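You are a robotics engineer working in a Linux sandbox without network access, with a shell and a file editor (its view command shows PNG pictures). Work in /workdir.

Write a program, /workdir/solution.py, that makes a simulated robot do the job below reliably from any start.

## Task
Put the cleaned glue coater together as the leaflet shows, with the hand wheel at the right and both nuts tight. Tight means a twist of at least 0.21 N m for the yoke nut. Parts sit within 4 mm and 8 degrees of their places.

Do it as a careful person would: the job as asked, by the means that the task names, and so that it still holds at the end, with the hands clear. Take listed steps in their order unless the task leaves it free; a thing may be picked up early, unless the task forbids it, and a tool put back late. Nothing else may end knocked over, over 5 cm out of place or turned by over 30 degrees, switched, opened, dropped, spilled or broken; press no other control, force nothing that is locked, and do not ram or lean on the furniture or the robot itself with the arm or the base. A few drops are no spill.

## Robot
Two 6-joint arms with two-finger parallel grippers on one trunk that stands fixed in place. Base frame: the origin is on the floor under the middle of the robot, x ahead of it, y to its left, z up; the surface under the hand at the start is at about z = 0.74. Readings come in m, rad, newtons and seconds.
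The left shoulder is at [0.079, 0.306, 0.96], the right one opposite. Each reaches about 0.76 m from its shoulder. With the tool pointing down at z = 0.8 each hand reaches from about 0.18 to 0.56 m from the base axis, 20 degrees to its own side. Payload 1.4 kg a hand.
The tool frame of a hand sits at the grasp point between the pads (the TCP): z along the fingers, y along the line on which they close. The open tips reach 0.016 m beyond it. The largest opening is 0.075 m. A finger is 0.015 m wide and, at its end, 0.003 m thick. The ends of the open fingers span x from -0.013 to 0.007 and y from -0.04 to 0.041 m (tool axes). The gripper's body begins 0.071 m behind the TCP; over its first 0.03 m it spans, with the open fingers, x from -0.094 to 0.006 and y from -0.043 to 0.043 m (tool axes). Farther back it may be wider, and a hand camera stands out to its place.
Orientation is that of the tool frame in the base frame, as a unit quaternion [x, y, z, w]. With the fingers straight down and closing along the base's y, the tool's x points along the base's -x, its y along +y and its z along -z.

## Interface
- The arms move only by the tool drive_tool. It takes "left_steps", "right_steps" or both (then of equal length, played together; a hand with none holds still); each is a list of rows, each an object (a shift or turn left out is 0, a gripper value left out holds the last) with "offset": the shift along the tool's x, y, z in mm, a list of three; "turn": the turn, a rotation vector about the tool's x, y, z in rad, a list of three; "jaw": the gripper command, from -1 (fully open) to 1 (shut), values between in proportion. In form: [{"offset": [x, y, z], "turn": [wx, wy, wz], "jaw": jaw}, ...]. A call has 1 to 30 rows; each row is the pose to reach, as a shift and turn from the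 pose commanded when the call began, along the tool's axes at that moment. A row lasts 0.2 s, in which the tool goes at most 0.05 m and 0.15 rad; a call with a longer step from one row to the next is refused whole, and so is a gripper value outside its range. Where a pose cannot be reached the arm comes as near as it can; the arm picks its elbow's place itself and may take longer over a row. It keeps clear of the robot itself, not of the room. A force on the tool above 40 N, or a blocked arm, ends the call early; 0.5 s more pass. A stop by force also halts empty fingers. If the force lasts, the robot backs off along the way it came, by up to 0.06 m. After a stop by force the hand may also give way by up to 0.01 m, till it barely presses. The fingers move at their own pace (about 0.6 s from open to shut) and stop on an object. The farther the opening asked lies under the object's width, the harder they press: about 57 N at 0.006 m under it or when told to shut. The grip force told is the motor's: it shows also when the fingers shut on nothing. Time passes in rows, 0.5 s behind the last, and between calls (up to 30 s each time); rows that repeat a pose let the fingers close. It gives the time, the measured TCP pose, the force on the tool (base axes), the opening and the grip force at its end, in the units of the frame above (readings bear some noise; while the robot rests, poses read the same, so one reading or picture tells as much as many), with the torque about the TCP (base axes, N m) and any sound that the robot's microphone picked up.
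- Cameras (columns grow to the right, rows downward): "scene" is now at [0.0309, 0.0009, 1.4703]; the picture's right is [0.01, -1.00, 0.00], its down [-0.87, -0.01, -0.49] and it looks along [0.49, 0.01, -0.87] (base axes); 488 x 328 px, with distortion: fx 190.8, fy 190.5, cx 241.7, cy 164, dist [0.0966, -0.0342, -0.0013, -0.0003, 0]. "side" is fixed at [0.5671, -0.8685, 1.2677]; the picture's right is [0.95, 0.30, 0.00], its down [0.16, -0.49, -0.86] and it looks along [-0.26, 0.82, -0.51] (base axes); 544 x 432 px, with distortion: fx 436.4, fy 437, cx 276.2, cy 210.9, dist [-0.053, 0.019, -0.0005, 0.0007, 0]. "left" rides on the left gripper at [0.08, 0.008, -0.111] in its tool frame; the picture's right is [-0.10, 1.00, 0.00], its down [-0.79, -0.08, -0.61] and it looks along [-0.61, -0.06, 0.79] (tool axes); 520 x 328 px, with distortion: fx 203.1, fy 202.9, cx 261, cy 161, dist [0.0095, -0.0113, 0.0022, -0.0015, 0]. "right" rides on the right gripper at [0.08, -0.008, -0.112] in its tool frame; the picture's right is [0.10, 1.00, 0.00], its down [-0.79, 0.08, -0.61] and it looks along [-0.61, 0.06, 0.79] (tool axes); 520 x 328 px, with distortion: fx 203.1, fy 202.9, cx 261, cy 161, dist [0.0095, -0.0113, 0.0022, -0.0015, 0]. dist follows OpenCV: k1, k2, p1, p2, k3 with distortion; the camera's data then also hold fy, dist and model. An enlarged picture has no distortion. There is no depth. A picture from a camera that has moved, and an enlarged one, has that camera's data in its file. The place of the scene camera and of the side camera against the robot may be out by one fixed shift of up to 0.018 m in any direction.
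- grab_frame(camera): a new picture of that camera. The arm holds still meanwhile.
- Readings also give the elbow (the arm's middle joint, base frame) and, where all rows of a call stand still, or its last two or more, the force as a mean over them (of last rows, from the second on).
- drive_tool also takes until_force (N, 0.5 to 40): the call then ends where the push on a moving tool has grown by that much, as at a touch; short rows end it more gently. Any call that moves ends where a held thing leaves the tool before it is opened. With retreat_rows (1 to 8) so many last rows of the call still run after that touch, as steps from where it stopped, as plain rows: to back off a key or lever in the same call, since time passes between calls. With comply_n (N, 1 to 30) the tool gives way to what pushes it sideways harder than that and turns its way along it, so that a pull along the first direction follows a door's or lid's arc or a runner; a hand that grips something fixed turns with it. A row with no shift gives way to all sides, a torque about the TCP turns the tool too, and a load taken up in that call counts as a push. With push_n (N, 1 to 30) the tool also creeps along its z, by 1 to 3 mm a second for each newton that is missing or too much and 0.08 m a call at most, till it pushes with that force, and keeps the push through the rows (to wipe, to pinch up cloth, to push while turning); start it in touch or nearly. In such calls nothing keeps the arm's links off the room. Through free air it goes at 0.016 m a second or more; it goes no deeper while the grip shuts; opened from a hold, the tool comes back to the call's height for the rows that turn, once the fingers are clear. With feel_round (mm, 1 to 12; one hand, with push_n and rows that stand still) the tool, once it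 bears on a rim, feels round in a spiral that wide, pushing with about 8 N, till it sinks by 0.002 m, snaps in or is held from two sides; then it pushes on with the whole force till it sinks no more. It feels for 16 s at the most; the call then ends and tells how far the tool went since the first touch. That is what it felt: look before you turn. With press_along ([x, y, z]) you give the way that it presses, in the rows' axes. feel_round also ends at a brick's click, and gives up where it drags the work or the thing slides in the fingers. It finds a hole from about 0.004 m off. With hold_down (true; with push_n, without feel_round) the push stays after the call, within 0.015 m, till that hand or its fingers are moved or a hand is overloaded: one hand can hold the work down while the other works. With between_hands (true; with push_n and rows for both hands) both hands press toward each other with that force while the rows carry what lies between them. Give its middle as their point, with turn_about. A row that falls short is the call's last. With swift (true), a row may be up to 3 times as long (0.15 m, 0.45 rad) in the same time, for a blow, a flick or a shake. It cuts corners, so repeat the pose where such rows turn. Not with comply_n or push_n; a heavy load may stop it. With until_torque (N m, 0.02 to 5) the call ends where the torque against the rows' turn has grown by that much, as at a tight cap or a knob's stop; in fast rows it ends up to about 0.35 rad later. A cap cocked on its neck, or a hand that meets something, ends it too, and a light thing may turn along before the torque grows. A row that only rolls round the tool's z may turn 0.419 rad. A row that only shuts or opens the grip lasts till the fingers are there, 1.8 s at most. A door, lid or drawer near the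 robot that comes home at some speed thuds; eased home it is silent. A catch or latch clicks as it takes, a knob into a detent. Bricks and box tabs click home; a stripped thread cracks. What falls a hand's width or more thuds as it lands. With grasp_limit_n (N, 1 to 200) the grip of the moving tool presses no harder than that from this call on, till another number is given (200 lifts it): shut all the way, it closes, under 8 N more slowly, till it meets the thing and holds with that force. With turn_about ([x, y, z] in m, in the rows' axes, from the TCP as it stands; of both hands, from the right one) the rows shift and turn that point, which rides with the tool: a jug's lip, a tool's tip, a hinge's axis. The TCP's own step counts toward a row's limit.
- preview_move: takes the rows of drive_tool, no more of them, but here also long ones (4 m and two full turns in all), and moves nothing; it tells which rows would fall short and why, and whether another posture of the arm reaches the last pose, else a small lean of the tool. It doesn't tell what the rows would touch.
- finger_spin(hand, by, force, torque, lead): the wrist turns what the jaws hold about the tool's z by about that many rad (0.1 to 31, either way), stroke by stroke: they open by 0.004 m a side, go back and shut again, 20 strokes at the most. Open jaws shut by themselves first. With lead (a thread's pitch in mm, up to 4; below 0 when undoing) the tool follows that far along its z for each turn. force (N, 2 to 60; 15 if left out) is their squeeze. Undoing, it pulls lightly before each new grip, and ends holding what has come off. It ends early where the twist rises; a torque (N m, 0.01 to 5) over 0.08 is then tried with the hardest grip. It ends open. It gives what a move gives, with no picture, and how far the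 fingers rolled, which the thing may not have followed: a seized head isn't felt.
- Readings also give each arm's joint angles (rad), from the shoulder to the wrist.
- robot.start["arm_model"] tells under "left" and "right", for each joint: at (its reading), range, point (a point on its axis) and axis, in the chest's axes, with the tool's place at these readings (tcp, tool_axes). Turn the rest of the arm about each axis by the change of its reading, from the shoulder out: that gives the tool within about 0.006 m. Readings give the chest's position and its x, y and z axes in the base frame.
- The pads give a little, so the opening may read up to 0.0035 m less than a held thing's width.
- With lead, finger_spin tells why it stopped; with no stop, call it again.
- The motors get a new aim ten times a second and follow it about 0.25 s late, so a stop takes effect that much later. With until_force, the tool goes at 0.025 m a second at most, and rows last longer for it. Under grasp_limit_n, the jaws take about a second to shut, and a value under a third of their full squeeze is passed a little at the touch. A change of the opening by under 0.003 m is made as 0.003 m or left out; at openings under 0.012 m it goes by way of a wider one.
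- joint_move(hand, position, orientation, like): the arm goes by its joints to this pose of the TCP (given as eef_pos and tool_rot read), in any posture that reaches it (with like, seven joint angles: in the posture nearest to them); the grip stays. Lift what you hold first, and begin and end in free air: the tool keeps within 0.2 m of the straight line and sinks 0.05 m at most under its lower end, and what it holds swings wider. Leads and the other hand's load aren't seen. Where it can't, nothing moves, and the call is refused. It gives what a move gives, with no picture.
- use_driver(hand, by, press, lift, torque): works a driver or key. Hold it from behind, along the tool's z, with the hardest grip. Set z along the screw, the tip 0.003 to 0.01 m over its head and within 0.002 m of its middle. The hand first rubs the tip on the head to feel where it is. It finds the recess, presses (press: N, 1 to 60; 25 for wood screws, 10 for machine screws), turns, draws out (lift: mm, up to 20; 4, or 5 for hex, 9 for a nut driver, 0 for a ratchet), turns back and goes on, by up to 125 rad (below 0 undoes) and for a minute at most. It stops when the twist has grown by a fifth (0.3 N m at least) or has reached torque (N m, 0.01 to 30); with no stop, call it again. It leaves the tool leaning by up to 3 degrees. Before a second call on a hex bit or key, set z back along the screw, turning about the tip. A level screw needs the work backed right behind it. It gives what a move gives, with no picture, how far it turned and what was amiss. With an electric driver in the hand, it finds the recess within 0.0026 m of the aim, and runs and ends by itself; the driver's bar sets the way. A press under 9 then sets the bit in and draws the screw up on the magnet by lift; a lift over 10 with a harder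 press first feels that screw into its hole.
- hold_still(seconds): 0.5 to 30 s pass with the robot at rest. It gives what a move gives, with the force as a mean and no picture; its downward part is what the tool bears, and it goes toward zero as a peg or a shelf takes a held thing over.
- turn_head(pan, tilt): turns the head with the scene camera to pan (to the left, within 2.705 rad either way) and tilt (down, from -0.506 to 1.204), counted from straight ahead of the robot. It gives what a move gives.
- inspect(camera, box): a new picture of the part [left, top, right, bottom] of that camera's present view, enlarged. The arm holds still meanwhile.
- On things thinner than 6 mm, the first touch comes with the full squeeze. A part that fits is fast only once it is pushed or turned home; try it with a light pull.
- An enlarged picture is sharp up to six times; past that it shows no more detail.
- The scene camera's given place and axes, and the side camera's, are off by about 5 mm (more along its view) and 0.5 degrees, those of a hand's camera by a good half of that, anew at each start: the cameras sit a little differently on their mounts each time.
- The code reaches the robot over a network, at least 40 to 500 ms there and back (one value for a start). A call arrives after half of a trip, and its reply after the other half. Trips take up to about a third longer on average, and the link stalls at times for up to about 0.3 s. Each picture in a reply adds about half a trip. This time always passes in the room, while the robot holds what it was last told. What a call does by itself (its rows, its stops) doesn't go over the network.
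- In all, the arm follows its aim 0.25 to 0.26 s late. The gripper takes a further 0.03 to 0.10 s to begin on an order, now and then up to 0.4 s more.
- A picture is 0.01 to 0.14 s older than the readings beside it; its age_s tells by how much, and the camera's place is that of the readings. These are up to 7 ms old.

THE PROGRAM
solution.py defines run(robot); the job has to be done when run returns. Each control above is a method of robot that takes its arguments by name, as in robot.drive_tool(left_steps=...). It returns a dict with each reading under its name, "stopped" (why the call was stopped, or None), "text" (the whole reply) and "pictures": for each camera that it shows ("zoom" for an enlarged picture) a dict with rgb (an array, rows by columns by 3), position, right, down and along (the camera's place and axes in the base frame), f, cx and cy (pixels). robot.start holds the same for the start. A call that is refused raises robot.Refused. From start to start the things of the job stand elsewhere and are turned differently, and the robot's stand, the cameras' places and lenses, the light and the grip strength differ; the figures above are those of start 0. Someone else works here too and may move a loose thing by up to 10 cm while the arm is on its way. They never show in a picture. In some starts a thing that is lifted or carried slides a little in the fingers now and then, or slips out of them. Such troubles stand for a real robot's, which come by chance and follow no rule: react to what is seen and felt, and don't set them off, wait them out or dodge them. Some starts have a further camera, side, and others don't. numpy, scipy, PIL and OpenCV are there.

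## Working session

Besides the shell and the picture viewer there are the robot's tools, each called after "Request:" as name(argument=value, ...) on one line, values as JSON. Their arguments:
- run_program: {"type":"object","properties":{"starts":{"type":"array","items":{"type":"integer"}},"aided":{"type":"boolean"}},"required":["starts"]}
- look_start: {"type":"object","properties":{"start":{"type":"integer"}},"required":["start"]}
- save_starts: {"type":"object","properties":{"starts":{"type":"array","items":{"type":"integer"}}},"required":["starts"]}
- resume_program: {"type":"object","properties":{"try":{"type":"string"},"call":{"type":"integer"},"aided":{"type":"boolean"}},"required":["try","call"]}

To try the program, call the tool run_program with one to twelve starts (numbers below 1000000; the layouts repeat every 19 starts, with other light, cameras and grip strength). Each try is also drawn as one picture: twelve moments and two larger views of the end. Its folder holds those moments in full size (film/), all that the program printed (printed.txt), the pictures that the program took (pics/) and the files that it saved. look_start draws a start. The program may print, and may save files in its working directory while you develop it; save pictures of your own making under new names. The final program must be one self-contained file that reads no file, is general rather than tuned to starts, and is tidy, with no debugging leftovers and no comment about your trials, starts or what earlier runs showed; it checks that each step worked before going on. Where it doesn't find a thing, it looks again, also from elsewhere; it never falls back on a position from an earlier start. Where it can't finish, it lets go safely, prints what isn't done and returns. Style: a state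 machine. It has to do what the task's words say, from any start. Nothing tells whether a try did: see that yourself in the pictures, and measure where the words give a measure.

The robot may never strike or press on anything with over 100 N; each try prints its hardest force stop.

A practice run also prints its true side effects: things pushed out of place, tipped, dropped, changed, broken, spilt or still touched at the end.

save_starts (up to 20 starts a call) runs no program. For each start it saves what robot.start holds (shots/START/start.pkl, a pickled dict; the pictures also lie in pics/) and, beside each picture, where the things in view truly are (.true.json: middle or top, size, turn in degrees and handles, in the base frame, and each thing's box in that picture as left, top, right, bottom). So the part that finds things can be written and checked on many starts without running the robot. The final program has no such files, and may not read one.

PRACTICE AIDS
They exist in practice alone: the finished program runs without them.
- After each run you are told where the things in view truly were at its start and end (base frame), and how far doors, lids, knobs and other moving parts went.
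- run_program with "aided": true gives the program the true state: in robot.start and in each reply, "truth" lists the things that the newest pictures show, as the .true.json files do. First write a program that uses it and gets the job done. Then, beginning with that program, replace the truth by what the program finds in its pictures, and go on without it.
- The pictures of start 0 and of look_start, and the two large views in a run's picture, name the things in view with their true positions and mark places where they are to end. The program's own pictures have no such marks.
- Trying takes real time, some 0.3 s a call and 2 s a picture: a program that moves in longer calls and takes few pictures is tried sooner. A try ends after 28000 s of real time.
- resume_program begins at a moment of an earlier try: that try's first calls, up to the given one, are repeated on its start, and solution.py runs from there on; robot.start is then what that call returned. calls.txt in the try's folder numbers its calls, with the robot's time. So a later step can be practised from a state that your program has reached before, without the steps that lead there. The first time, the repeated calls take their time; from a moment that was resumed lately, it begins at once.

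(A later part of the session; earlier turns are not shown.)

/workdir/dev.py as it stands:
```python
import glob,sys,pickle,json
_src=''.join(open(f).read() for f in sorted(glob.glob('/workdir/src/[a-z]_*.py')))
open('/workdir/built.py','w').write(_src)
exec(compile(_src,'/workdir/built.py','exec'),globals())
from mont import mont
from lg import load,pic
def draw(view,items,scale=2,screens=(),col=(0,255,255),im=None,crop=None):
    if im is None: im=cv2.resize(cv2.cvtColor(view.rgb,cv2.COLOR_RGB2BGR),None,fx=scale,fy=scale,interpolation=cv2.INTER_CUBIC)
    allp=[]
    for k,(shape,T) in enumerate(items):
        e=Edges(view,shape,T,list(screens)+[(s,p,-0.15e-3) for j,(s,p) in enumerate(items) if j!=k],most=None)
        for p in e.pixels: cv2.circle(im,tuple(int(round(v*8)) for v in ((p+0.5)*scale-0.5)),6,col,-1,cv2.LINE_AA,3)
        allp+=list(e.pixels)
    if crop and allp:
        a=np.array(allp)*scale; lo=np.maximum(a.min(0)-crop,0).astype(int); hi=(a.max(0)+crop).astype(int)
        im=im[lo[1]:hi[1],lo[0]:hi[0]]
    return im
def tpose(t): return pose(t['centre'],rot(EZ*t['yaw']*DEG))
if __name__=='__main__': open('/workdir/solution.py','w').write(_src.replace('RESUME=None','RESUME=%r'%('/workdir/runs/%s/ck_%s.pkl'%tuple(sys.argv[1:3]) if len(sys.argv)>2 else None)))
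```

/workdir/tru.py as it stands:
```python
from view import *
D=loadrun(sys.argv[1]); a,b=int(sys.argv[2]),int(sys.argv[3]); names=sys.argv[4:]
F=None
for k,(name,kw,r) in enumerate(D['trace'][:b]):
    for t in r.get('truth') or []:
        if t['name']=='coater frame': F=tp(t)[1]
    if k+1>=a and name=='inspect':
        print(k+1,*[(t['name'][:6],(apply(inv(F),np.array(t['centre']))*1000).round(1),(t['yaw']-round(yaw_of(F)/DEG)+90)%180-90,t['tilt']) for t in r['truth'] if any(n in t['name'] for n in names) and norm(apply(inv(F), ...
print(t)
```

```bash
cd /workdir && cat view.py; ls runs/030_start31/pics | wc -l; ls runs/030_start31/pics | awk -F_ '$1>=820 && $1<=845' | grep png | tr '\n' ' '; sed -n 820,842p runs/030_start31/calls.txt | tr '\n' ';'; python3 tru.py 030_start31 815 845 "yoke nut" | head -20
```

```text
from dev import *
def loadrun(name): return pickle.load(open(glob.glob(f'/workdir/runs/{name}/trace.pkl')[0],'rb'))
SH={**{n:k.shape for n,k in KINDS.items()},'f1':FINGER_SCREENS[1],'f-1':FINGER_SCREENS[-1],'palm':PALM_SCREEN}
def getview(D,key):
    n,jpg,f,c,T,*sc=D['jpg'][key]; return View(dict(rgb=cv2.imdecode(jpg,1),f=f,cx=c[0],cy=c[1]),T,[(SH[a],p,w) for a,p,w in (sc[0] if sc else [])])
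def shown(D,n,scale=1.0,plain=False):
    out={}; best={}
    for F in D['fits']:
        if F[0]==n:
            for key in F[1]:
                k=(key,F[2][0][0])
                if k not in best or F[6]>best[k][6]: best[k]=F
    for (key,name),F in best.items():
        v=getview(D,key)
        out[key]=draw(v,[] if plain else [(SH[nm],F[4]@p) for nm,p in F[2] if nm],scale,[(SH[a],p,w) for a,p,w in F[7] if a],im=out.get(key),col=(0,255,255) if key not in out else (255,0,255))
        cv2.putText(out[key],str(n),(3,14),0,0.5,(0,255,255),1)
    return list(out.values())
if __name__=='__main__':
    D=loadrun(sys.argv[1]); ims=[]
    for n in sys.argv[4:]: ims+=shown(D,abs(int(n)),float(sys.argv[3]),int(n)<0)
    mont(ims,'v/a.png',int(sys.argv[2]),1.0)
1080
825_zoom.png 826_zoom.png 831_zoom.png 832_zoom.png 838_zoom.png 839_zoom.png 820 1692.2 s drive_tool;821 1693.1 s joint_move;822 1694.3 s drive_tool;823 1694.5 s inspect;824 1696.5 s drive_tool;825 1703.3 s drive_tool;826 1707.5 s drive_tool;827 1707.8 s inspect;828 1708.1 s inspect;829 1708.4 s inspect;830 1708.8 s inspect;831 1709.2 s inspect;832 1709.5 s inspect;833 1709.9 s inspect;834 1710.3 s inspect;835 1710.7 s inspect;836 1711.1 s inspect;837 1711.5 s inspect;838 1711.9 s inspect;839 1726.4 s drive_tool;840 1726.6 s inspect;841 1732.9 s drive_tool;842 1733.1 s inspect;819 ('yoke n', array([ 78. ,  22.2, 139. ]), -29.0, 0)
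823 ('yoke n', array([ 78. ,  22.2, 139. ]), -29.0, 0)
827 ('yoke n', array([ 78. ,  22.2, 139. ]), -29.0, 0)
828 ('yoke n', array([ 78. ,  22.2, 139. ]), -29.0, 0)
829 ('yoke n', array([ 78. ,  22.2, 139. ]), -29.0, 0)
830 ('yoke n', array([ 78. ,  22.2, 139. ]), -29.0, 0)
831 ('yoke n', array([ 78. ,  22.2, 139. ]), -29.0, 0)
832 ('yoke n', array([ 78. ,  22.2, 139. ]), -29.0, 0)
833 ('yoke n', array([ 78. ,  22.2, 139. ]), -29.0, 0)
834 ('yoke n', array([ 78. ,  22.2, 139. ]), -29.0, 0)
835 ('yoke n', array([ 78. ,  22.2, 139. ]), -29.0, 0)
836 ('yoke n', array([ 78. ,  22.2, 139. ]), -29.0, 0)
837 ('yoke n', array([ 78. ,  22.2, 139. ]), -29.0, 0)
838 ('yoke n', array([ 78. ,  22.2, 139. ]), -29.0, 0)
840 ('yoke n', array([ 78. ,  22.2, 139. ]), -29.0, 0)
842 ('yoke n', array([ 78. ,  22.2, 139. ]), -29.0, 0)
{'name': 'yoke nut', 'centre': [0.428, -0.052, 0.879], 'size': [0.03, 0.03, 0.016], 'yaw': -119.0, 'tilt': 0, 'foot_top_z': [0.871, 0.887]}
```

```bash
cd /workdir && python3 view.py 030_start31 1 0.9 -838
```

```text
(no output)
```

View /workdir/v/a.png

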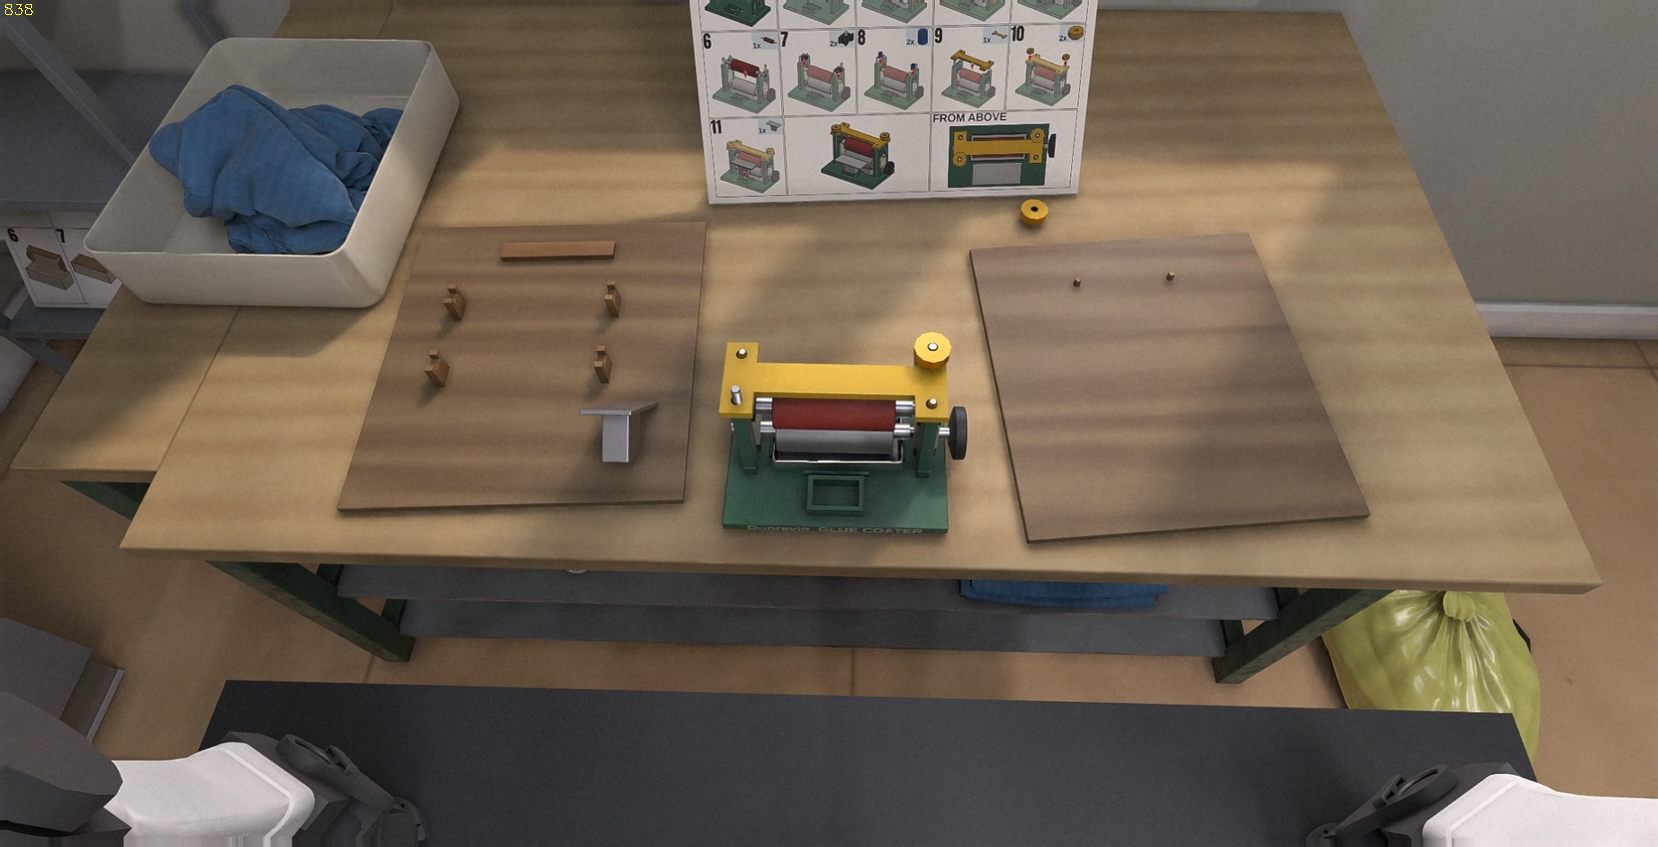

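```bash
cd /workdir && for d in runs/030_start*; do grep -E "STOPPED|heard: thud" $d/notes.txt | sed "s|^|${d##*start} |" | cut -c1-110; done; for s in 0 26; do echo == $s;  grep -n -B22 -A8 -m1 "TROUBLE the left arm was stopped" runs/030_start$s/notes.txt | grep -v candidate | cut -c1-170 ; done
```

```text
0 86 STOPPED stopped in row 5 (right hand): the held thing left the tool; the commanded pose is now the measur
0 122 STOPPED stopped in row 5 (left hand): the arm was blocked; the commanded pose is now the measured one
0 460 STOPPED stopped in row 5 (left hand): the held thing left the tool; the commanded pose is now the measur
1 170 STOPPED stopped in row 6 (right hand): the held thing left the tool; the commanded pose is now the measu
21 80 STOPPED stopped in row 5 (left hand): the arm was blocked; the commanded pose is now the measured one
21 409 STOPPED stopped in row 6 (right hand): the held thing left the tool; the commanded pose is now the meas
21 451 STOPPED stopped in row 15 (left hand): the held thing left the tool; the commanded pose is now the meas
21 451 TEXT heard: thud
21 667 STOPPED stopped in row 10 (right hand): the held thing left the tool; the commanded pose is now the mea
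26 100 STOPPED stopped in row 5 (left hand): the arm was blocked; the commanded pose is now the measured one
31 820 STOPPED stopped in row 9 (right hand): the held thing left the tool; the commanded pose is now the meas
31 820 TEXT heard: thud
6 383 STOPPED stopped in row 5 (left hand): the held thing left the tool; the commanded pose is now the measur
6 1732 STOPPED stopped in row 9 (right hand): the held thing left the tool; the commanded pose is now the meas
6 1732 TEXT heard: thud
== 0
116-107 found lower bearing 0.74 [ 0.543 -0.458  0.754]
117-107 STATE CHOOSE
118-107 STATE MAKE_ROOM
119-107 STATE PULL
120-107 PULL [ 0.426 -0.     0.74 ] [0.416 0.02  0.74 ] ('left', np.float64(0.049), array([-0.   , -0.054,  0.034]))
121-111 take frame 0.7 [-0.4  1.6 -0.5 -0.   0.1  0. ]
122-115   settled [-1.1 -1.7  0.5 -0.1  0.  -0.2]
123-116   gap 49.0 49.0
124-117   pull 7.7 [  9.3 -14.5   0.8  -0.8  -2.5   0.2]
125-118   pull 9.5 [  7.1 -12.3   0.8  -1.   -2.7  -0.4]
126-119   pull 11.48 [  6.8 -11.3   0.6  -1.   -2.9  -0.5]
127-120   pull 13.4 [  6.5 -11.    0.6  -0.9  -2.8  -0.5]
128-121   pull 15.23 [  6.4 -10.4   0.7  -0.8  -2.8  -0.6]
129-122 STOPPED stopped in row 5 (left hand): the arm was blocked; the commanded pose is now the measured one
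130:122 TROUBLE the left arm was stopped: stopped in row 5 (left hand): the arm was blocked; the commanded pose is now the measured one
131-123    TRUE [0.419 0.008 0.74 ] -100.0 0 believed [0.425 0.001 0.739] -97.99
132-123 STATE RECOVER
133-128 STATE CHOOSE
134-128 STATE SEARCH
135-141 follow frame 0.77 [-0.2 -2.5 -0.1  0.  -0.1 -0.7]
136-141 STATE CHOOSE
137-141 STATE MAKE_ROOM
138-141 STATE CHOOSE
== 26
55-76   settled [-0.3  1.   0.6  0.3  0.   0.1]
56-77   gap 39.7 39.6
57-79 grip 0.69 796.65 [-2.9 -0.3 -0.6 -0.2  4.  -0.7]
58-79 STATE SET_DOWN
59-81 grip 0.67 774.89 [-0.   0.2  0.1 -0.1 -0.4 -0.1]
60-82 set down [ 1.4 -4.2 -0.1 -0.8 -0.2 -0.5]
61-85 STATE CHOOSE
62-85 STATE MAKE_ROOM
63-85 STATE PULL
64-85 PULL [0.498 0.133 0.74 ] [0.388 0.123 0.74 ] ('left', np.float64(0.049), array([ 0.   , -0.054,  0.034]))
65-88 take frame 0.73 [-1.6 -1.1 -0.7 -0.2  0.2 -0.3]
66-90   settled [-0.5 -0.1  0.2 -0.1  0.1 -0.3]
67-91   gap 49.0 49.0
68-92   pull 7.89 [106.1   8.3   1.1   0.2  -2.6   0.2]
69-93   pull 10.04 [105.4   8.6   1.6   0.2  -2.5   0.2]
70-94   pull 12.19 [104.8   7.9   1.7   0.2  -2.6   0.1]
71-95   pull 14.05 [102.2   7.2   1.3   0.3  -2.5  -0.1]
72-96   pull 15.89 [99.5  7.1  1.7  0.3 -2.4 -0.3]
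73-97   pull 16.81 [90.6  7.2  1.   0.5 -1.6 -0.5]
74-98   pull 17.29 [78.8  7.3  1.7  0.3 -1.  -0.9]
75-99   pull 17.72 [66.6  6.7  1.7  0.2 -0.6 -1.2]
76-100 STOPPED stopped in row 5 (left hand): the arm was blocked; the commanded pose is now the measured one
77:100 TROUBLE the left arm was stopped: stopped in row 5 (left hand): the arm was blocked; the commanded pose is now the measured one
78-101    TRUE [0.441 0.114 0.74 ] -81.0 0 believed [0.497 0.132 0.739] -79.62
79-101 STATE RECOVER
80-106 STATE CHOOSE
81-106 STATE SEARCH
82-123 follow frame 0.71 [ 2.6  1.6 -0.1  0.   0.  -0.1]
83-123 STATE CHOOSE
84-123 STATE MAKE_ROOM
85-123 STATE PULL
```

```bash
cd /workdir && grep -n -B8 -A14 -m1 "TROUBLE the frame has slipped" runs/030_start0/notes.txt | grep -v candidate | cut -c1-170
```

```text
89-79   pull 17.41 [86.9 -9.   2.3 -0.  -1.6  0.4]
90-80   pull 18.1 [76.5 -8.1  1.6 -0.2 -0.8  0.1]
91-81   pull 18.58 [64.8 -6.9  2.8  0.2 -0.4  0.2]
92-82   pull 18.88 [51.9 -5.5  3.5  0.2 -0.2  0.3]
93-83   pull 19.18 [38.9 -4.4  4.6  0.2 -0.   0.2]
94-84   pull 19.22 [24.3 -2.8  4.7  0.2  0.2  0.1]
95-85   pull 19.49 [11.2 -0.3  5.9  0.6 -0.  -0. ]
96-86 STOPPED stopped in row 5 (right hand): the held thing left the tool; the commanded pose is now the measured one
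97:86 TROUBLE the frame has slipped
98-87    TRUE [0.423 0.004 0.74 ] -98.0 0 believed [ 0.511 -0.012  0.74 ] -97.03
99-87 STATE RECOVER
100-89 TEXT right hand out of reach, approached as far as the arm can: row 3 (row 3: the arm would meet the robot's body; short by 0.025 m and 0.105 rad)
101-89 TROUBLE the right arm was stopped: out of reach
102-89 STATE RECOVER
103-94 STATE CHOOSE
104-94 STATE SEARCH
105-107 follow frame 0.05 [ 7.7  8.5 -0.  -0.  -0.   1. ]
106-107 spot frame 0.76 [ 0.426 -0.     0.74 ] -98.01
107-107 forget lower bearing 0.41 [ 0.544 -0.458  0.754]
```

```bash
cd /workdir && grep -n -E "TROUBLE|PLAN" runs/030_start6/notes.txt | cut -c1-140 | head -70; grep -n -B14 -A3 -m2 "TROUBLE something is in the right" runs/030_start6/notes.txt | cut -c1-170
```

```text
105:92 PLAN trough 1 left 55.6 -2.33 4.64 0.27
127:132 PLAN lower bearing 1 right 20.0 -2.78 5.81 4.94
150:165 PLAN lower bearing 2 right 20.0 -5.61 0.53 0.0
160:181 PLAN lower bearing 1 right 20.0 -3.4 35.0 34.94
186:222 PLAN steel roller 1 left 40.0 -2.92 15.25 18.22
223:286 PLAN middle bearing 1 right 20.0 -2.08 10.36 9.94
247:324 PLAN middle bearing 2 right 20.0 -5.45 45.12 45.0
257:337 PLAN middle bearing 1 right 20.0 -2.7 20.0 69.94
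282:376 PLAN rubber roller 1 left 40.0 -1.65 10.98 20.72
288:383 TROUBLE the rubber roller has slipped
296:400 PLAN rubber roller 1 left 40.0 -1.65 10.95 20.72
339:467 PLAN upper bearing 1 right 20.0 -3.52 5.36 4.94
387:550 PLAN upper bearing 1 right 20.0 -5.35 35.03 34.94
433:641 TROUBLE something is in the right arm's way
442:663 PLAN upper bearing 1 right 20.0 -4.17 40.0 39.94
454:685 TROUBLE something is in the right arm's way
463:707 PLAN upper bearing 1 right 20.0 -4.68 40.0 39.94
528:821 TROUBLE something is in the right arm's way
537:843 PLAN upper bearing 1 right 20.0 -4.87 40.0 39.94
546:857 TROUBLE something is in the right arm's way
555:879 PLAN upper bearing 1 right 20.0 -5.38 40.0 39.94
628:1019 TROUBLE the right arm cannot reach where it should go
637:1041 PLAN upper bearing 1 right 20.0 -5.57 40.0 39.94
662:1082 TROUBLE the right arm cannot reach where it should go
671:1104 PLAN upper bearing 1 right 20.0 -6.08 40.0 39.94
699:1152 TROUBLE the right arm cannot reach where it should go
708:1174 PLAN upper bearing 2 right 20.0 -6.13 15.0 15.0
718:1191 PLAN upper bearing 1 left 20.0 -4.52 30.0 30.07
742:1230 PLAN sleeve 1 right 16.0 -3.23 5.28 4.94
830:1378 PLAN sleeve 1 right 16.0 -3.75 39.61 39.94
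857:1433 TROUBLE the sleeve does not get past the studs
866:1455 PLAN sleeve 1 right 16.0 -3.83 35.0 34.94
875:1470 TROUBLE something is in the right arm's way
884:1492 PLAN sleeve 1 left 16.0 -4.41 30.0 30.07
909:1533 PLAN yoke 1 left 26.3 -3.96 25.52 25.07
933:1571 PLAN nut 1 right 29.4 -1.65 40.03 39.89
1022:1721 PLAN nut 1 right 29.4 -3.0 34.97 35.26
1031:1732 TROUBLE the nut has slipped
1052:1754 TROUBLE the nut is not where it was
1073:1773 TROUBLE the nut is not where it was
1091:1812 TROUBLE no nut is in sight
1109:1851 TROUBLE no nut is in sight
1127:1890 TROUBLE no nut is in sight
1145:1929 TROUBLE no nut is in sight
1163:1968 TROUBLE no nut is in sight
1181:2008 TROUBLE no nut is in sight
1199:2047 TROUBLE no nut is in sight
1217:2086 TROUBLE no nut is in sight
1235:2125 TROUBLE no nut is in sight
1253:2165 TROUBLE no nut is in sight
1271:2204 TROUBLE no nut is in sight
1289:2243 TROUBLE no nut is in sight
419-614 grip 0.63 875.6 [ 0.  -0.1 -0.   0.   0.3  0.2]
420-615 frame 0.62 [ 0.1  0.9 -0.3 -0.1 -0.   0.1]
421-620   stir [-1.379  0.244] [ 0.205 -0.264 11.416] [ 2.863 -0.348 -0.07 ]
422-621     at [-3.241  1.137] [ 0.909 -3.931 -0.05 ] -2.78
423-622     at [1.517 0.623] [2.832 2.209 0.384] -1.4
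424-623     at [-4.911  0.806] [-2.785 -1.115  0.471] -1.56
425-624     at [ 1.208 -2.975] [ 4.256 -1.918  2.222] -3.04
426-625     at [0.184 4.589] [ 0.715  4.189 -0.196] 0.63
427-626     at [-6.437  0.244] [-2.962 -1.989  0.375] -2.23
428-628 grip 0.64 857.47 [ 0.2 -0.  -0.8  0.2 -1.5 -0.4]
429-629 frame 0.67 [-0.1 -1.3 -0.1  0.   0.  -0.1]
430-636   catch [ 3. -3.] [-1.125  2.25 ] [4.237 3.97  0.336]
431-638 grip 0.65 859.08 [-0.1 -0.  -0.1 -0.  -0.4  0.1]
432-639 frame 0.7 [-1.5  0.7 -0.7  0.   0.1  0.1]
433:641 TROUBLE something is in the right arm's way
434-641 STATE RECOVER
435-644 grip 0.71 875.96 [-0.2  0.   0.8 -0.2  1.9 -0. ]
436-646 grip 0.71 958.03 [ 0.   0.   0.   0.1  0.7 -0.1]
--
440-663 follow frame 0.72 [ 0.   1.2  0.5  0.1  0.3 -0.1]
441-663 STATE CHOOSE
442-663 PLAN upper bearing 1 right 20.0 -4.17 40.0 39.94
443-663 STATE TAKE
444-665 take upper bearing 0.74 [-1.3 -0.2 -1.4  0.3 -0.2  0.4]
445-669   settled [ 1.3  0.8  0.7 -0.  -0.3  0.1]
446-670   gap 19.5 20.0
447-672 grip 0.68 946.68 [ 1.4  0.3 -1.4 -0.5  0.2 -0.3]
448-672 STATE FIT
449-674 grip 0.67 797.48 [-0.1 -0.1  0.2 -0.2  0.3  0.2]
450-675 frame 0.72 [ 1.6 -0.1 -0.6 -0.   0.1 -0.3]
451-679   descend [ 6.67   0.152 16.955]
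452-681 grip 0.58 781.7 [-0.6 -0.   0.3  0.1 -2.2 -0.2]
453-682 frame 0.69 [-0.7  2.3  0.6  0.  -0.1  0.3]
454:685 TROUBLE something is in the right arm's way
455-685 STATE RECOVER
456-688 grip 0.69 780.65 [-0.3  0.1  0.8  0.2 -0.8 -0.1]
457-690 grip 0.73 867.26 [-0.  -0.   0.  -0.1 -0.1  0.1]
```

```bash
cd /workdir && cat src/d_reach.py
```

```text
# ---------------------------------------------------------------- the arms' reach

HANDS = ("right", "left")
LIMITS = np.array([(-2.583, 3.019), (-1.536, 2.059), (0.035, 3.054), (-1.536, 1.536), (0.035, 3.107),
                   (-2.059, 2.059)])
UPPER_ARM, FOREARM, CRANK, WRIST = 0.264, np.hypot(0.245, 0.06), np.arctan2(0.06, 0.245), 0.074
LEAST_BEND = 0.6
TO_WRIST = np.array([-0.044, 0, -0.1663])
FLANGE = turn(EY, np.pi / 2) @ pose(-TO_WRIST)


class Linkage:
    """An arm's joints and links, with the errors that its camera has revealed.

    error holds everywhere; drift is the motion that makes up for what is left of
    it near the posture from which the frame was last seen.
    """

    SPREAD = np.r_[[12 * MM] * 3, [1.5 * DEG] * 3, [1.8 * DEG] * 6,
                   np.array([0.06, 0.1, 0.4, 1.2]) * DEG, [1.5 * MM] * 3, [0.35 * DEG] * 3]

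    def __init__(self, hand):
        self.side = 1.0 if hand == "right" else -1.0
        self.shoulder = np.array([0.06, -0.3 * self.side, 0.96])
        self.error = np.zeros(len(self.SPREAD))
        self.drift = np.eye(4)
        self.sightings = []

    def links(self, q):
        s, q = self.side, np.moveaxis(q, -1, 0)
        steps = (hinge(self.shoulder, 2, s * q[0]), hinge(0.02 * EX, 1, q[1]),
                 hinge(UPPER_ARM * EZ, 1, q[2] - np.pi / 2), hinge((0.245, 0, 0.06), 1, q[3]),
                 hinge(WRIST * EX, 2, s * (np.pi / 2 - q[4])), hinge(0 * EX, 0, s * q[5]), FLANGE)
        return list(itertools.accumulate(steps, np.matmul))

    def read_tool(self, q):
        """The tool pose that the robot reads at these joint angles."""
        return self.links(q)[-1]

    def read_joints(self, T):
        """The joint angles at which the robot reads a tool pose, or a stack of them."""
        R = T[..., :3, :3]
        x, y, z = np.moveaxis(T[..., :3, 3] + R @ TO_WRIST - self.shoulder, -1, 0)
        bearing = np.arctan2(y, x)
        c, s = np.cos(bearing)[..., None], np.sin(bearing)[..., None]
        out, across = c * R[..., 0, :] + s * R[..., 1, :], c * R[..., 1, :] - s * R[..., 0, :]
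        pitch = np.arctan2(-R[..., 2, 2], out[..., 2])
        u, v = np.hypot(x, y) - 0.02 - WRIST * np.cos(pitch), z + WRIST * np.sin(pitch)
        bend = (u * u + v * v - UPPER_ARM ** 2 - FOREARM ** 2) / (2 * UPPER_ARM * FOREARM)
        bend = np.where(bend < 1, np.arccos(np.clip(bend, -1, 1)), 1 - bend)
        lift = np.arctan2(u, v) - np.arctan2(FOREARM * np.sin(bend), UPPER_ARM + FOREARM * np.cos(bend))
        return np.stack([self.side * bearing, lift, bend + CRANK, pitch - lift - bend - CRANK + np.pi / 2,
                         np.pi / 2 - self.side * np.arcsin(np.clip(across[..., 2], -1, 1)),
                         self.side * np.arctan2(across[..., 0], across[..., 1])], -1)

    @staticmethod
    def _slip(q, error):
        """How far the links stand from their readings: offsets, and sag under their weight."""
        fore = q[..., 1] + q[..., 2] - np.pi / 2
        hand = fore + q[..., 3]
        wrist = (1.1 + 0.5 * np.sin(q[..., 4])) * np.cos(hand)
        elbow = 5.3 * np.cos(fore - CRANK) + wrist
        loads = np.stack([0 * hand, 8.6 * np.sin(q[..., 1]) + elbow - 7.5, elbow - 5.8, wrist - 0.6,
                          0.5 * np.sin(hand) * np.cos(q[..., 4]), 0 * hand], -1)
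        return error[6:12] + loads * np.r_[0, error[12:16], 0]

    def _ends(self, error):
        base = shifted(about(self.shoulder, rot(error[3:6])), error[:3])
        return self.drift @ base, nudged(np.eye(4), error[16:])

    def tool(self, q, error=None):
        """Where the tool truly is at these joint readings."""
        error = self.error if error is None else error
        base, tip = self._ends(error)
        return base @ self.read_tool(q + self._slip(q, error)) @ tip

    def joints(self, T):
        """The joint readings that truly bring the tool to a pose, or to a stack of them."""
        base, tip = self._ends(self.error)
        q = self.read_joints(inv(base) @ T @ inv(tip))
        return q - self._slip(q - self.error[6:12], self.error)

    @staticmethod
    def slack(q):
        """How far joint angles stay from the limits and from a stretched elbow (rad)."""
        room = np.minimum(q - LIMITS[:, 0], LIMITS[:, 1] - q).min(-1)
        return np.minimum(room, (q[..., 2] - LEAST_BEND) / 1.6 + 0.03)

    def jacobian(self, q, point):
        """Motion of a point on the tool, and the tool's turn, for each joint's turn."""
        links, s = self.links(q), self.side
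        axes = [T[:3, :3] @ a for T, a in zip(links, (s * EZ, EY, EY, EY, -s * EZ, s * EX))]
        return np.array([np.r_[np.cross(a, point - T[:3, 3]), a] for a, T in zip(axes, links)]).T

    def balls(self, q):
        """Centres of balls of 45 mm radius that cover the forearm and wrist, for a stack of angles."""
        fore = q[:, 1] + q[:, 2] - np.pi / 2
        hand = fore + q[:, 3]
        elbow = np.c_[0.02 + UPPER_ARM * np.sin(q[:, 1]), UPPER_ARM * np.cos(q[:, 1])]
        along = FOREARM * np.c_[np.cos(fore - CRANK), -np.sin(fore - CRANK)]
        wrist = elbow + along + WRIST * np.c_[np.cos(hand), -np.sin(hand)]
        flat = np.stack([elbow + k * along for k in (0, 0.25, 0.5, 0.75, 1)]
                        + [wrist, wrist + 0.06 * np.c_[np.sin(hand), np.cos(hand)]], 1)
        bearing = self.side * q[:, :1]
        local = np.stack([flat[..., 0] * np.cos(bearing), flat[..., 0] * np.sin(bearing), flat[..., 1]], -1)
        return self.shoulder + self.error[:3] + local

    def off_body(self, q):
        """How far the arm stays from the room that the robot keeps free round its body."""
        corners, balls = gripper_corners(self.read_tool(q), WIDEST), self.balls(q) - self.error[:3]
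        room = []
        for points, radius in ((corners, 0.0), (balls, 0.04)):
            x, y, z = np.moveaxis(points, -1, 0)
            deck = np.hypot(np.maximum(x - 0.16, 0), np.maximum(z - 0.865, 0))
            room.append(np.minimum(deck, np.hypot(x + 0.043, y) - 0.03).min(1) - radius)
        return np.minimum(*room) - 0.018

    def sensitivity(self, q):
        """How the tool's true pose changes with each error, in units of its spread."""
        here = self.tool(q)
        return np.array([step_between(here, self.tool(q, self.error + step)) / 0.01
                         for step in np.diag(self.SPREAD) * 0.01]).T

    def learn(self, q, T, spread):
        """Takes in that the tool was seen at T, with this covariance, at these readings."""
        spread = spread + np.diag(np.r_[[0.5 * MM] * 3, [0.1 * DEG] * 3] ** 2)
        self.sightings.append([q, T, np.linalg.inv(spread), self.sensitivity(q)])
        for _ in range(4):
            information, pull = np.eye(len(self.error)), -self.error / self.SPREAD
            for joints, seen, firmness, slopes in self.sightings:
                miss = step_between(self.tool(joints), seen)
                trust = firmness / (1 + miss @ firmness @ miss / 30)
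                information += slopes.T @ trust @ slopes
                pull += slopes.T @ trust @ miss
            self.error = self.error + np.linalg.solve(information, pull) * self.SPREAD


# ---------------------------------------------------------------- the bench

TABLE_Z = 0.74
MAT_HEIGHT = 9 * MM
MAT = Shape([box(-167.5, 167.5, -155, 155, 0, 9)], spacing=6)
PEGS = Shape([lathe(((9, 3), (17, 3)), (109, 50 * s), 6) for s in SIDES]).skin(3 * MM)


class Thing:
    """A part on the bench, in a hand or in its seat."""

    def __init__(self, kind, T):
        self.kind, self.T = kind, T
        self.seat, self.inspected = None, False

    @property
    def cloud(self):
        return apply(self.T, self.kind.cloud)

    @property
    def place(self):
        return self.T[:3, 3]


class Seat:
    """A part's place in the frame and the way down into it (heights above the seat, mm).

    The part starts down at clear, meets its guides at mouth, and is let go at one
    of drops.  It is first stirred on the guides, where its friction is rub, up to
    stirs times.  Then it meets them leaning (degrees about x and y) and off to one
    side (mm along x and y), so that an edge catches as a shove (N) slides it to the
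    middle.  On its way down it is pushed outward (N), past the collar of a roller
    below it.  The fingers then open by spare.
    """

    def __init__(self, kind, at, clear, mouth, drops, stirs, lean, aside, shove=2.5, rub=0.35, outward=0, spare=9):
        self.kind, self.at = kind, pose(np.array(at) * MM)
        self.clear, self.mouth, self.drops = clear * MM, mouth * MM, np.array(drops) * MM
        self.stirs, self.rub = stirs, rub
        self.lean, self.aside, self.shove = np.array(lean) * DEG, np.array(aside) * MM, shove
        self.outward, self.spare = outward * np.sign(at[0]), spare * MM
        self.thing, self.tries = None, 0

    def off(self, T):
        """How far a pose (frame's axes) is from this seat; under 1 the part sits in it."""
        home = self.home(T)
        middle = np.vstack([np.diag(self.kind.shape.low), np.diag(self.kind.shape.high)])
        lifted = (apply(T, middle) - apply(home, middle))[:, 2].max() - (8.5 * MM if self.kind is NUT else 0)
        return max(lifted / (2.4 * MM), norm((T - home)[:2, 3]) / (3.4 * MM), angle_between(T, home) / (7 * DEG))

    def home(self, T):
        """The part's pose in this seat that looks right and is turned most like T (frame's axes)."""
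        at = self.kind.nearest(self.at, T)
        if self.kind.axis is not None:
            at[:3, :3] = swing(T[:3, :3] @ self.kind.axis, at[:3, :3] @ self.kind.axis) @ T[:3, :3]
        return at


def leaflet_steps():
    """The seats in the order of the leaflet; those of one step are in one list."""
    def pair(kind, z, *way, y=0, **more):
        return [Seat(kind, (POST_X * s, y * s, z), *way, **more) for s in SIDES]

    slot, groove = (1, (-4.5, 9), (3, -3)), (2, (0, 3), (-3, 0))
    return [[Seat(TROUGH, (0, 0, 25.2), 120, 4.2, (0,), 0, (-4, 2.5), (-3, -3), 2)],
            pair(LOWER, 36.1, 133, 95.9, (30, 50, 65, 78, 84), *slot),
            [Seat(STEEL, (0, 0, 43.8), 124, 5, (0, 3), *groove, spare=2.4)],
            pair(MIDDLE, 65.1, 117, 79.9, (0, 20, 35, 50, 65), *slot, outward=2),
            [Seat(RUBBER, (0, 0, 85.8), 82, 5, (0, 3), *groove)],
            pair(UPPER, 98.4, 75, 38.1, (0, 12, 22, 28), *slot, outward=2),
            pair(SLEEVE, 111.5, 40, 8.5, (0, 2), 2, (0, 12), (2.5, 0), rub=0.75),
            [Seat(YOKE, (0, 0, 127.8), 42, 26, (0, 6), 4, (0, 0), (1.5, 1.5), 1)],
            pair(NUT, 140, 34, 17.8, (8.5,), 2, (-8, 8), (2, 2), 1, 0.45, y=STUD_Y),
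            [Seat(FEED, (0, SOCKET_Y, 39), 45, 13.8, (0, 4), 1, (-6, 4), (-3, -3))]]


class Bench:
    """What is known of the table and the things on it."""

    def __init__(self, frame):
        self.frame = frame
        self.things = [frame]
        self.mats = []
        self.fixtures = self.reserved = np.zeros((0, 3))
        self.front = np.array([1.0, 0.0, -0.2])
        self.handicaps, self.misses = {}, []

    def loose(self, kind=None):
        return [t for t in self.things[1:] if not t.seat and kind in (None, t.kind)]

    def assembly(self):
        """The shapes of the frame and of the parts in their seats, with their poses in the frame."""
        return [(t.kind.shape, inv(self.frame.T) @ t.T) for t in self.things if t.seat or t is self.frame]

    def lacks(self, kind):
        """How many parts of a kind are not accounted for."""
        return 1 + (kind in SMALL_PARTS) - sum(t.kind is kind for t in self.things)

    def give_up(self, thing):
        """Forgets a loose part that a hand's camera did not find, and notes where that was."""
        if thing in self.loose():
            self.things.remove(thing)
            self.misses.append(thing)

    def inside(self, points):
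        """How far points lie behind the table's front edge."""
        return points[..., :2] @ self.front[:2] + self.front[2]

    def ground(self, points, swell=0.0):
        """Height of the table or mat under points."""
        height = np.full(np.shape(points)[:-1], TABLE_Z)
        for T in self.mats:
            local = (points[..., :2] - T[:2, 3]) @ T[:2, :2]
            height[np.all(np.abs(local) < MAT.high[:2] + swell, axis=-1)] = TABLE_Z + MAT_HEIGHT
        return height

    def height_of(self, kind, T):
        """How far a part would have to sink to touch the ground, or its stands."""
        points = apply(T, kind.cloud[::max(1, len(kind.cloud) // 400)])
        local = apply(inv(self.frame.T), points)[:, :2]
        on_base = np.all((local > FRAME.shape.low[:2] + 4 * MM) & (local < FRAME.shape.high[:2] - 4 * MM), axis=1)
        ground = np.where(on_base, TABLE_Z + 14.5 * MM, self.ground(points, -1.5 * MM))
        return float((points[:, 2] - ground).min()) - kind.raised

    def in_frame(self, T):
        x, y, _ = apply(inv(self.frame.T), T[:3, 3])
        return abs(x) < 0.1 and abs(y) < 0.045

    def move_frame(self, T):
        motion = T @ inv(self.frame.T)
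        for thing in self.things:
            if thing.seat or thing is self.frame:
                thing.T = motion @ thing.T

    def cloud(self, without=()):
        return np.vstack([self.fixtures] + [t.cloud for t in self.things if t not in without])

    def clearance(self, linkage, tools, gaps, cloud):
        """How far gripper and arm stay from the cloud, and the gripper from the ground."""
        corners = gripper_corners(tools, gaps)
        above = (corners[..., 2] - self.ground(corners, 3 * MM)).min(1)
        low, high = corners.min((0, 1)) - Field.FAR, corners.max((0, 1)) + Field.FAR
        apart = gripper_clearance(tools, gaps, cloud[np.all((cloud > low) & (cloud < high), axis=1)])
        q = linkage.joints(tools)
        balls, apart = linkage.balls(q), np.minimum(apart, linkage.off_body(q))
        above = np.minimum(above, balls[..., 2].min(1) - TABLE_Z - 0.06)
        close = balls[..., 2] < cloud[:, 2].max(initial=0) + 0.07
        if close.any():
            room = np.full(close.shape, np.inf)
            room[close] = cKDTree(cloud[::5], balanced_tree=False).query(balls[close], distance_upper_bound=0.08)[0]
            apart = np.minimum(apart, room.min(1) - 0.05)
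        return apart, above
```

```bash
cd /workdir && sed -n 387,433p runs/030_start6/notes.txt | cut -c1-150; cat jl.py; python3 jl.py 030_start6 632 642; python3 jl.py 030_start6 676 686
```

```text
550 PLAN upper bearing 1 right 20.0 -5.35 35.03 34.94
550 STATE TAKE
552 take upper bearing 0.77 [ 0.4 -0.3  0.1 -0.6 -0.6 -0.8]
556   settled [ 0.3  0.   0.1  0.1 -0.   0. ]
557   gap 19.1 20.0
559 grip 0.74 1048.64 [ 1.8  0.4 -0.8 -0.6 -0.1  0.6]
559 STATE FIT
562 grip 0.64 856.2 [ 0.2 -0.  -0.7  0.2 -1.9 -0.1]
563 frame 0.73 [ 1.3  2.2 -0.4  0.   0.1 -0. ]
567   descend [ 5.706  0.773 13.388]
568 grip 0.64 843.36 [-0.1  0.   0.6 -0.2  2.1  0.2]
569 frame 0.67 [-0.7 -0.2  1.7  0.1 -0.2 -0.1]
574   stir [0. 0.] [ 6.385  1.329 14.468] [6.004 0.055 2.824]
575     at [-1.862  0.892] [ 2.894 -4.444 -0.949] -2.76
576     at [2.895 0.379] [ 5.142 -2.083 -0.818] 2.73
577     at [-3.532  0.562] [-2.03  -2.53  -0.106] -2.82
578     at [ 2.587 -3.219] [ 4.444 -2.83   0.01 ] -1.69
579     at [1.563 4.345] [3.788 4.591 0.33 ] 2.01
580     at [-5.058  0.   ] [-0.512 -2.669 -0.124] -2.67
582 grip 0.61 856.96 [ 0.1 -0.  -0.7  0.3 -2.2 -0.5]
583 frame 0.68 [ 0.6 -0.7 -0.5 -0.   0.  -0.1]
590   catch [-3.  3.] [ 4.5 -9. ] [6.814 1.347 0.145]
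592 grip 0.64 847.72 [ 0.1 -0.1  0.2 -0.1  0.8  0.5]
593 frame 0.67 [-1.1  0.5 -1.   0.   0.   0.1]
598   stir [0.087 0.986] [3.363 1.45  6.019] [6.95  0.745 4.05 ]
599     at [-1.775  1.879] [ 2.036 -1.124 -4.947] -1.06
601 grip 0.71 784.49 [-0.2  0.1  0.3  0.2  0.4 -0.4]
602 frame 0.62 [ 1.  -0.4  1.   0.1 -0.  -0.2]
602   depth [ 1.873  0.306 -1.206] [-0.7 -0.9  1.1]
604 grip 0.66 859.11 [-0.1 -0.   0.2 -0.2  0.   0. ]
605 frame 0.67 [ 0.2  0.1  0.2 -0.1 -0.1  0.2]
612   catch [-3. -3.] [-4.5 -9. ] [13.691  3.748  4.173]
614 grip 0.63 875.6 [ 0.  -0.1 -0.   0.   0.3  0.2]
615 frame 0.62 [ 0.1  0.9 -0.3 -0.1 -0.   0.1]
620   stir [-1.379  0.244] [ 0.205 -0.264 11.416] [ 2.863 -0.348 -0.07 ]
621     at [-3.241  1.137] [ 0.909 -3.931 -0.05 ] -2.78
622     at [1.517 0.623] [2.832 2.209 0.384] -1.4
623     at [-4.911  0.806] [-2.785 -1.115  0.471] -1.56
624     at [ 1.208 -2.975] [ 4.256 -1.918  2.222] -3.04
625     at [0.184 4.589] [ 0.715  4.189 -0.196] 0.63
626     at [-6.437  0.244] [-2.962 -1.989  0.375] -2.23
628 grip 0.64 857.47 [ 0.2 -0.  -0.8  0.2 -1.5 -0.4]
629 frame 0.67 [-0.1 -1.3 -0.1  0.   0.  -0.1]
636   catch [ 3. -3.] [-1.125  2.25 ] [4.237 3.97  0.336]
638 grip 0.65 859.08 [-0.1 -0.  -0.1 -0.  -0.4  0.1]
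639 frame 0.7 [-1.5  0.7 -0.7  0.   0.1  0.1]
641 TROUBLE something is in the right arm's way
import pickle,sys,numpy as np
np.set_printoptions(precision=0,suppress=True,linewidth=200,floatmode='fixed')
d=pickle.load(open(f'/workdir/runs/{sys.argv[1]}/trace.pkl','rb'))
f=lambda v:' '.join('%4.0f'%x for x in v*1000)
last=None
for n,hand,q0,path,aim,q,lag,held,y,free,push in d['follow']:
    if int(sys.argv[2])<=n<=int(sys.argv[3]):
        if last is None: print('lag',f(lag[0]),'|',f(lag[1]),' q',np.round(q,2).tolist())
        last=1
        print(n,'F' if free else 'P',len(path),'want',f(path[-1]-q0),'| miss',f(q-path[-1]),'| aim-q',f(aim-q-y))
lag  -11  -40    6  -35   -9  -12 |    8    5   32   -9   26    5  q [0.37, 1.15, 0.58, 1.26, 0.93, 1.76]
632 F 2 want    0   -4   48   -5   -2   -1 | miss   -0    7  -55   11    2    1 | aim-q   -1  -47   87  -46    7   -5
633 P 11 want    0   -7   91  -48   -2   -1 | miss   -0   -0  -31   -6    1    1 | aim-q   -1  -40   63  -29    7   -5
634 P 15 want    9  -31   93  -30   -1   10 | miss   14    8  -32   16   -1   -4 | aim-q   17  -39   72   -9  -12   -5
635 P 8 want  -19  -51  172 -153  -12   -1 | miss   -1   -4  -29    8  -28   -3 | aim-q  -10    8   61  -43   20   -8
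636 P 3 want    7   22  -90   88   29   11 | miss    2   -4  -53    8   -8   -5 | aim-q    6    8   59  -16   33   10
641 P 1 want   -0   -0    0   -0    0    0 | miss    0   -4  -12    2   -3    1 | aim-q   -1  -14   31  -24   12   -4
642 P 2 want   -0   -1  -29   30    0   -0 | miss    0   -2  -23    1   -0    0 | aim-q   -1  -16   29  -10    9   -4
lag  -11  -28    6  -24   -5  -16 |    0   19   32   -6   28    5  q [0.37, 1.08, 0.64, 1.24, 0.87, 1.77]
676 F 2 want    4  -14   66  -33   -3    2 | miss   -4   14  -64   29    2   -2 | aim-q    4  -42   96  -53   -7    7
677 F 2 want    4  -14   64  -29   -2    2 | miss   -4   14  -42   10    2    4 | aim-q    6  -49   74  -41   -7    1
678 P 9 want    4  -11  146 -118   -2   -3 | miss   -2    2  -31   -1    0   -4 | aim-q    6   12   63  -34   -5  -12
679 P 7 want   -0   60 -199  171   -0    2 | miss   -0   13  -61   18    0   -4 | aim-q   -3  -10   88  -37   11   -2
682 F 2 want    1  -57  157  -82  -38   11 | miss   -1    7  -56   16    3   -3 | aim-q   -2  -47   88  -51   -8    8
685 P 1 want   -0   -0   -0   -0    0    0 | miss    0   -5  -38    0   -0   -0 | aim-q   -3   -9   57  -22   11   -5
686 P 1 want   -0   -0   -0    0    0    0 | miss    0    1  -79   22   -0   -0 | aim-q   -3  -15   98  -44   10   -5
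```

```bash
cd /workdir && python3 view.py 030_start6 3 1.0 614 628 629 638 639 682
```

```text
(no output)
```

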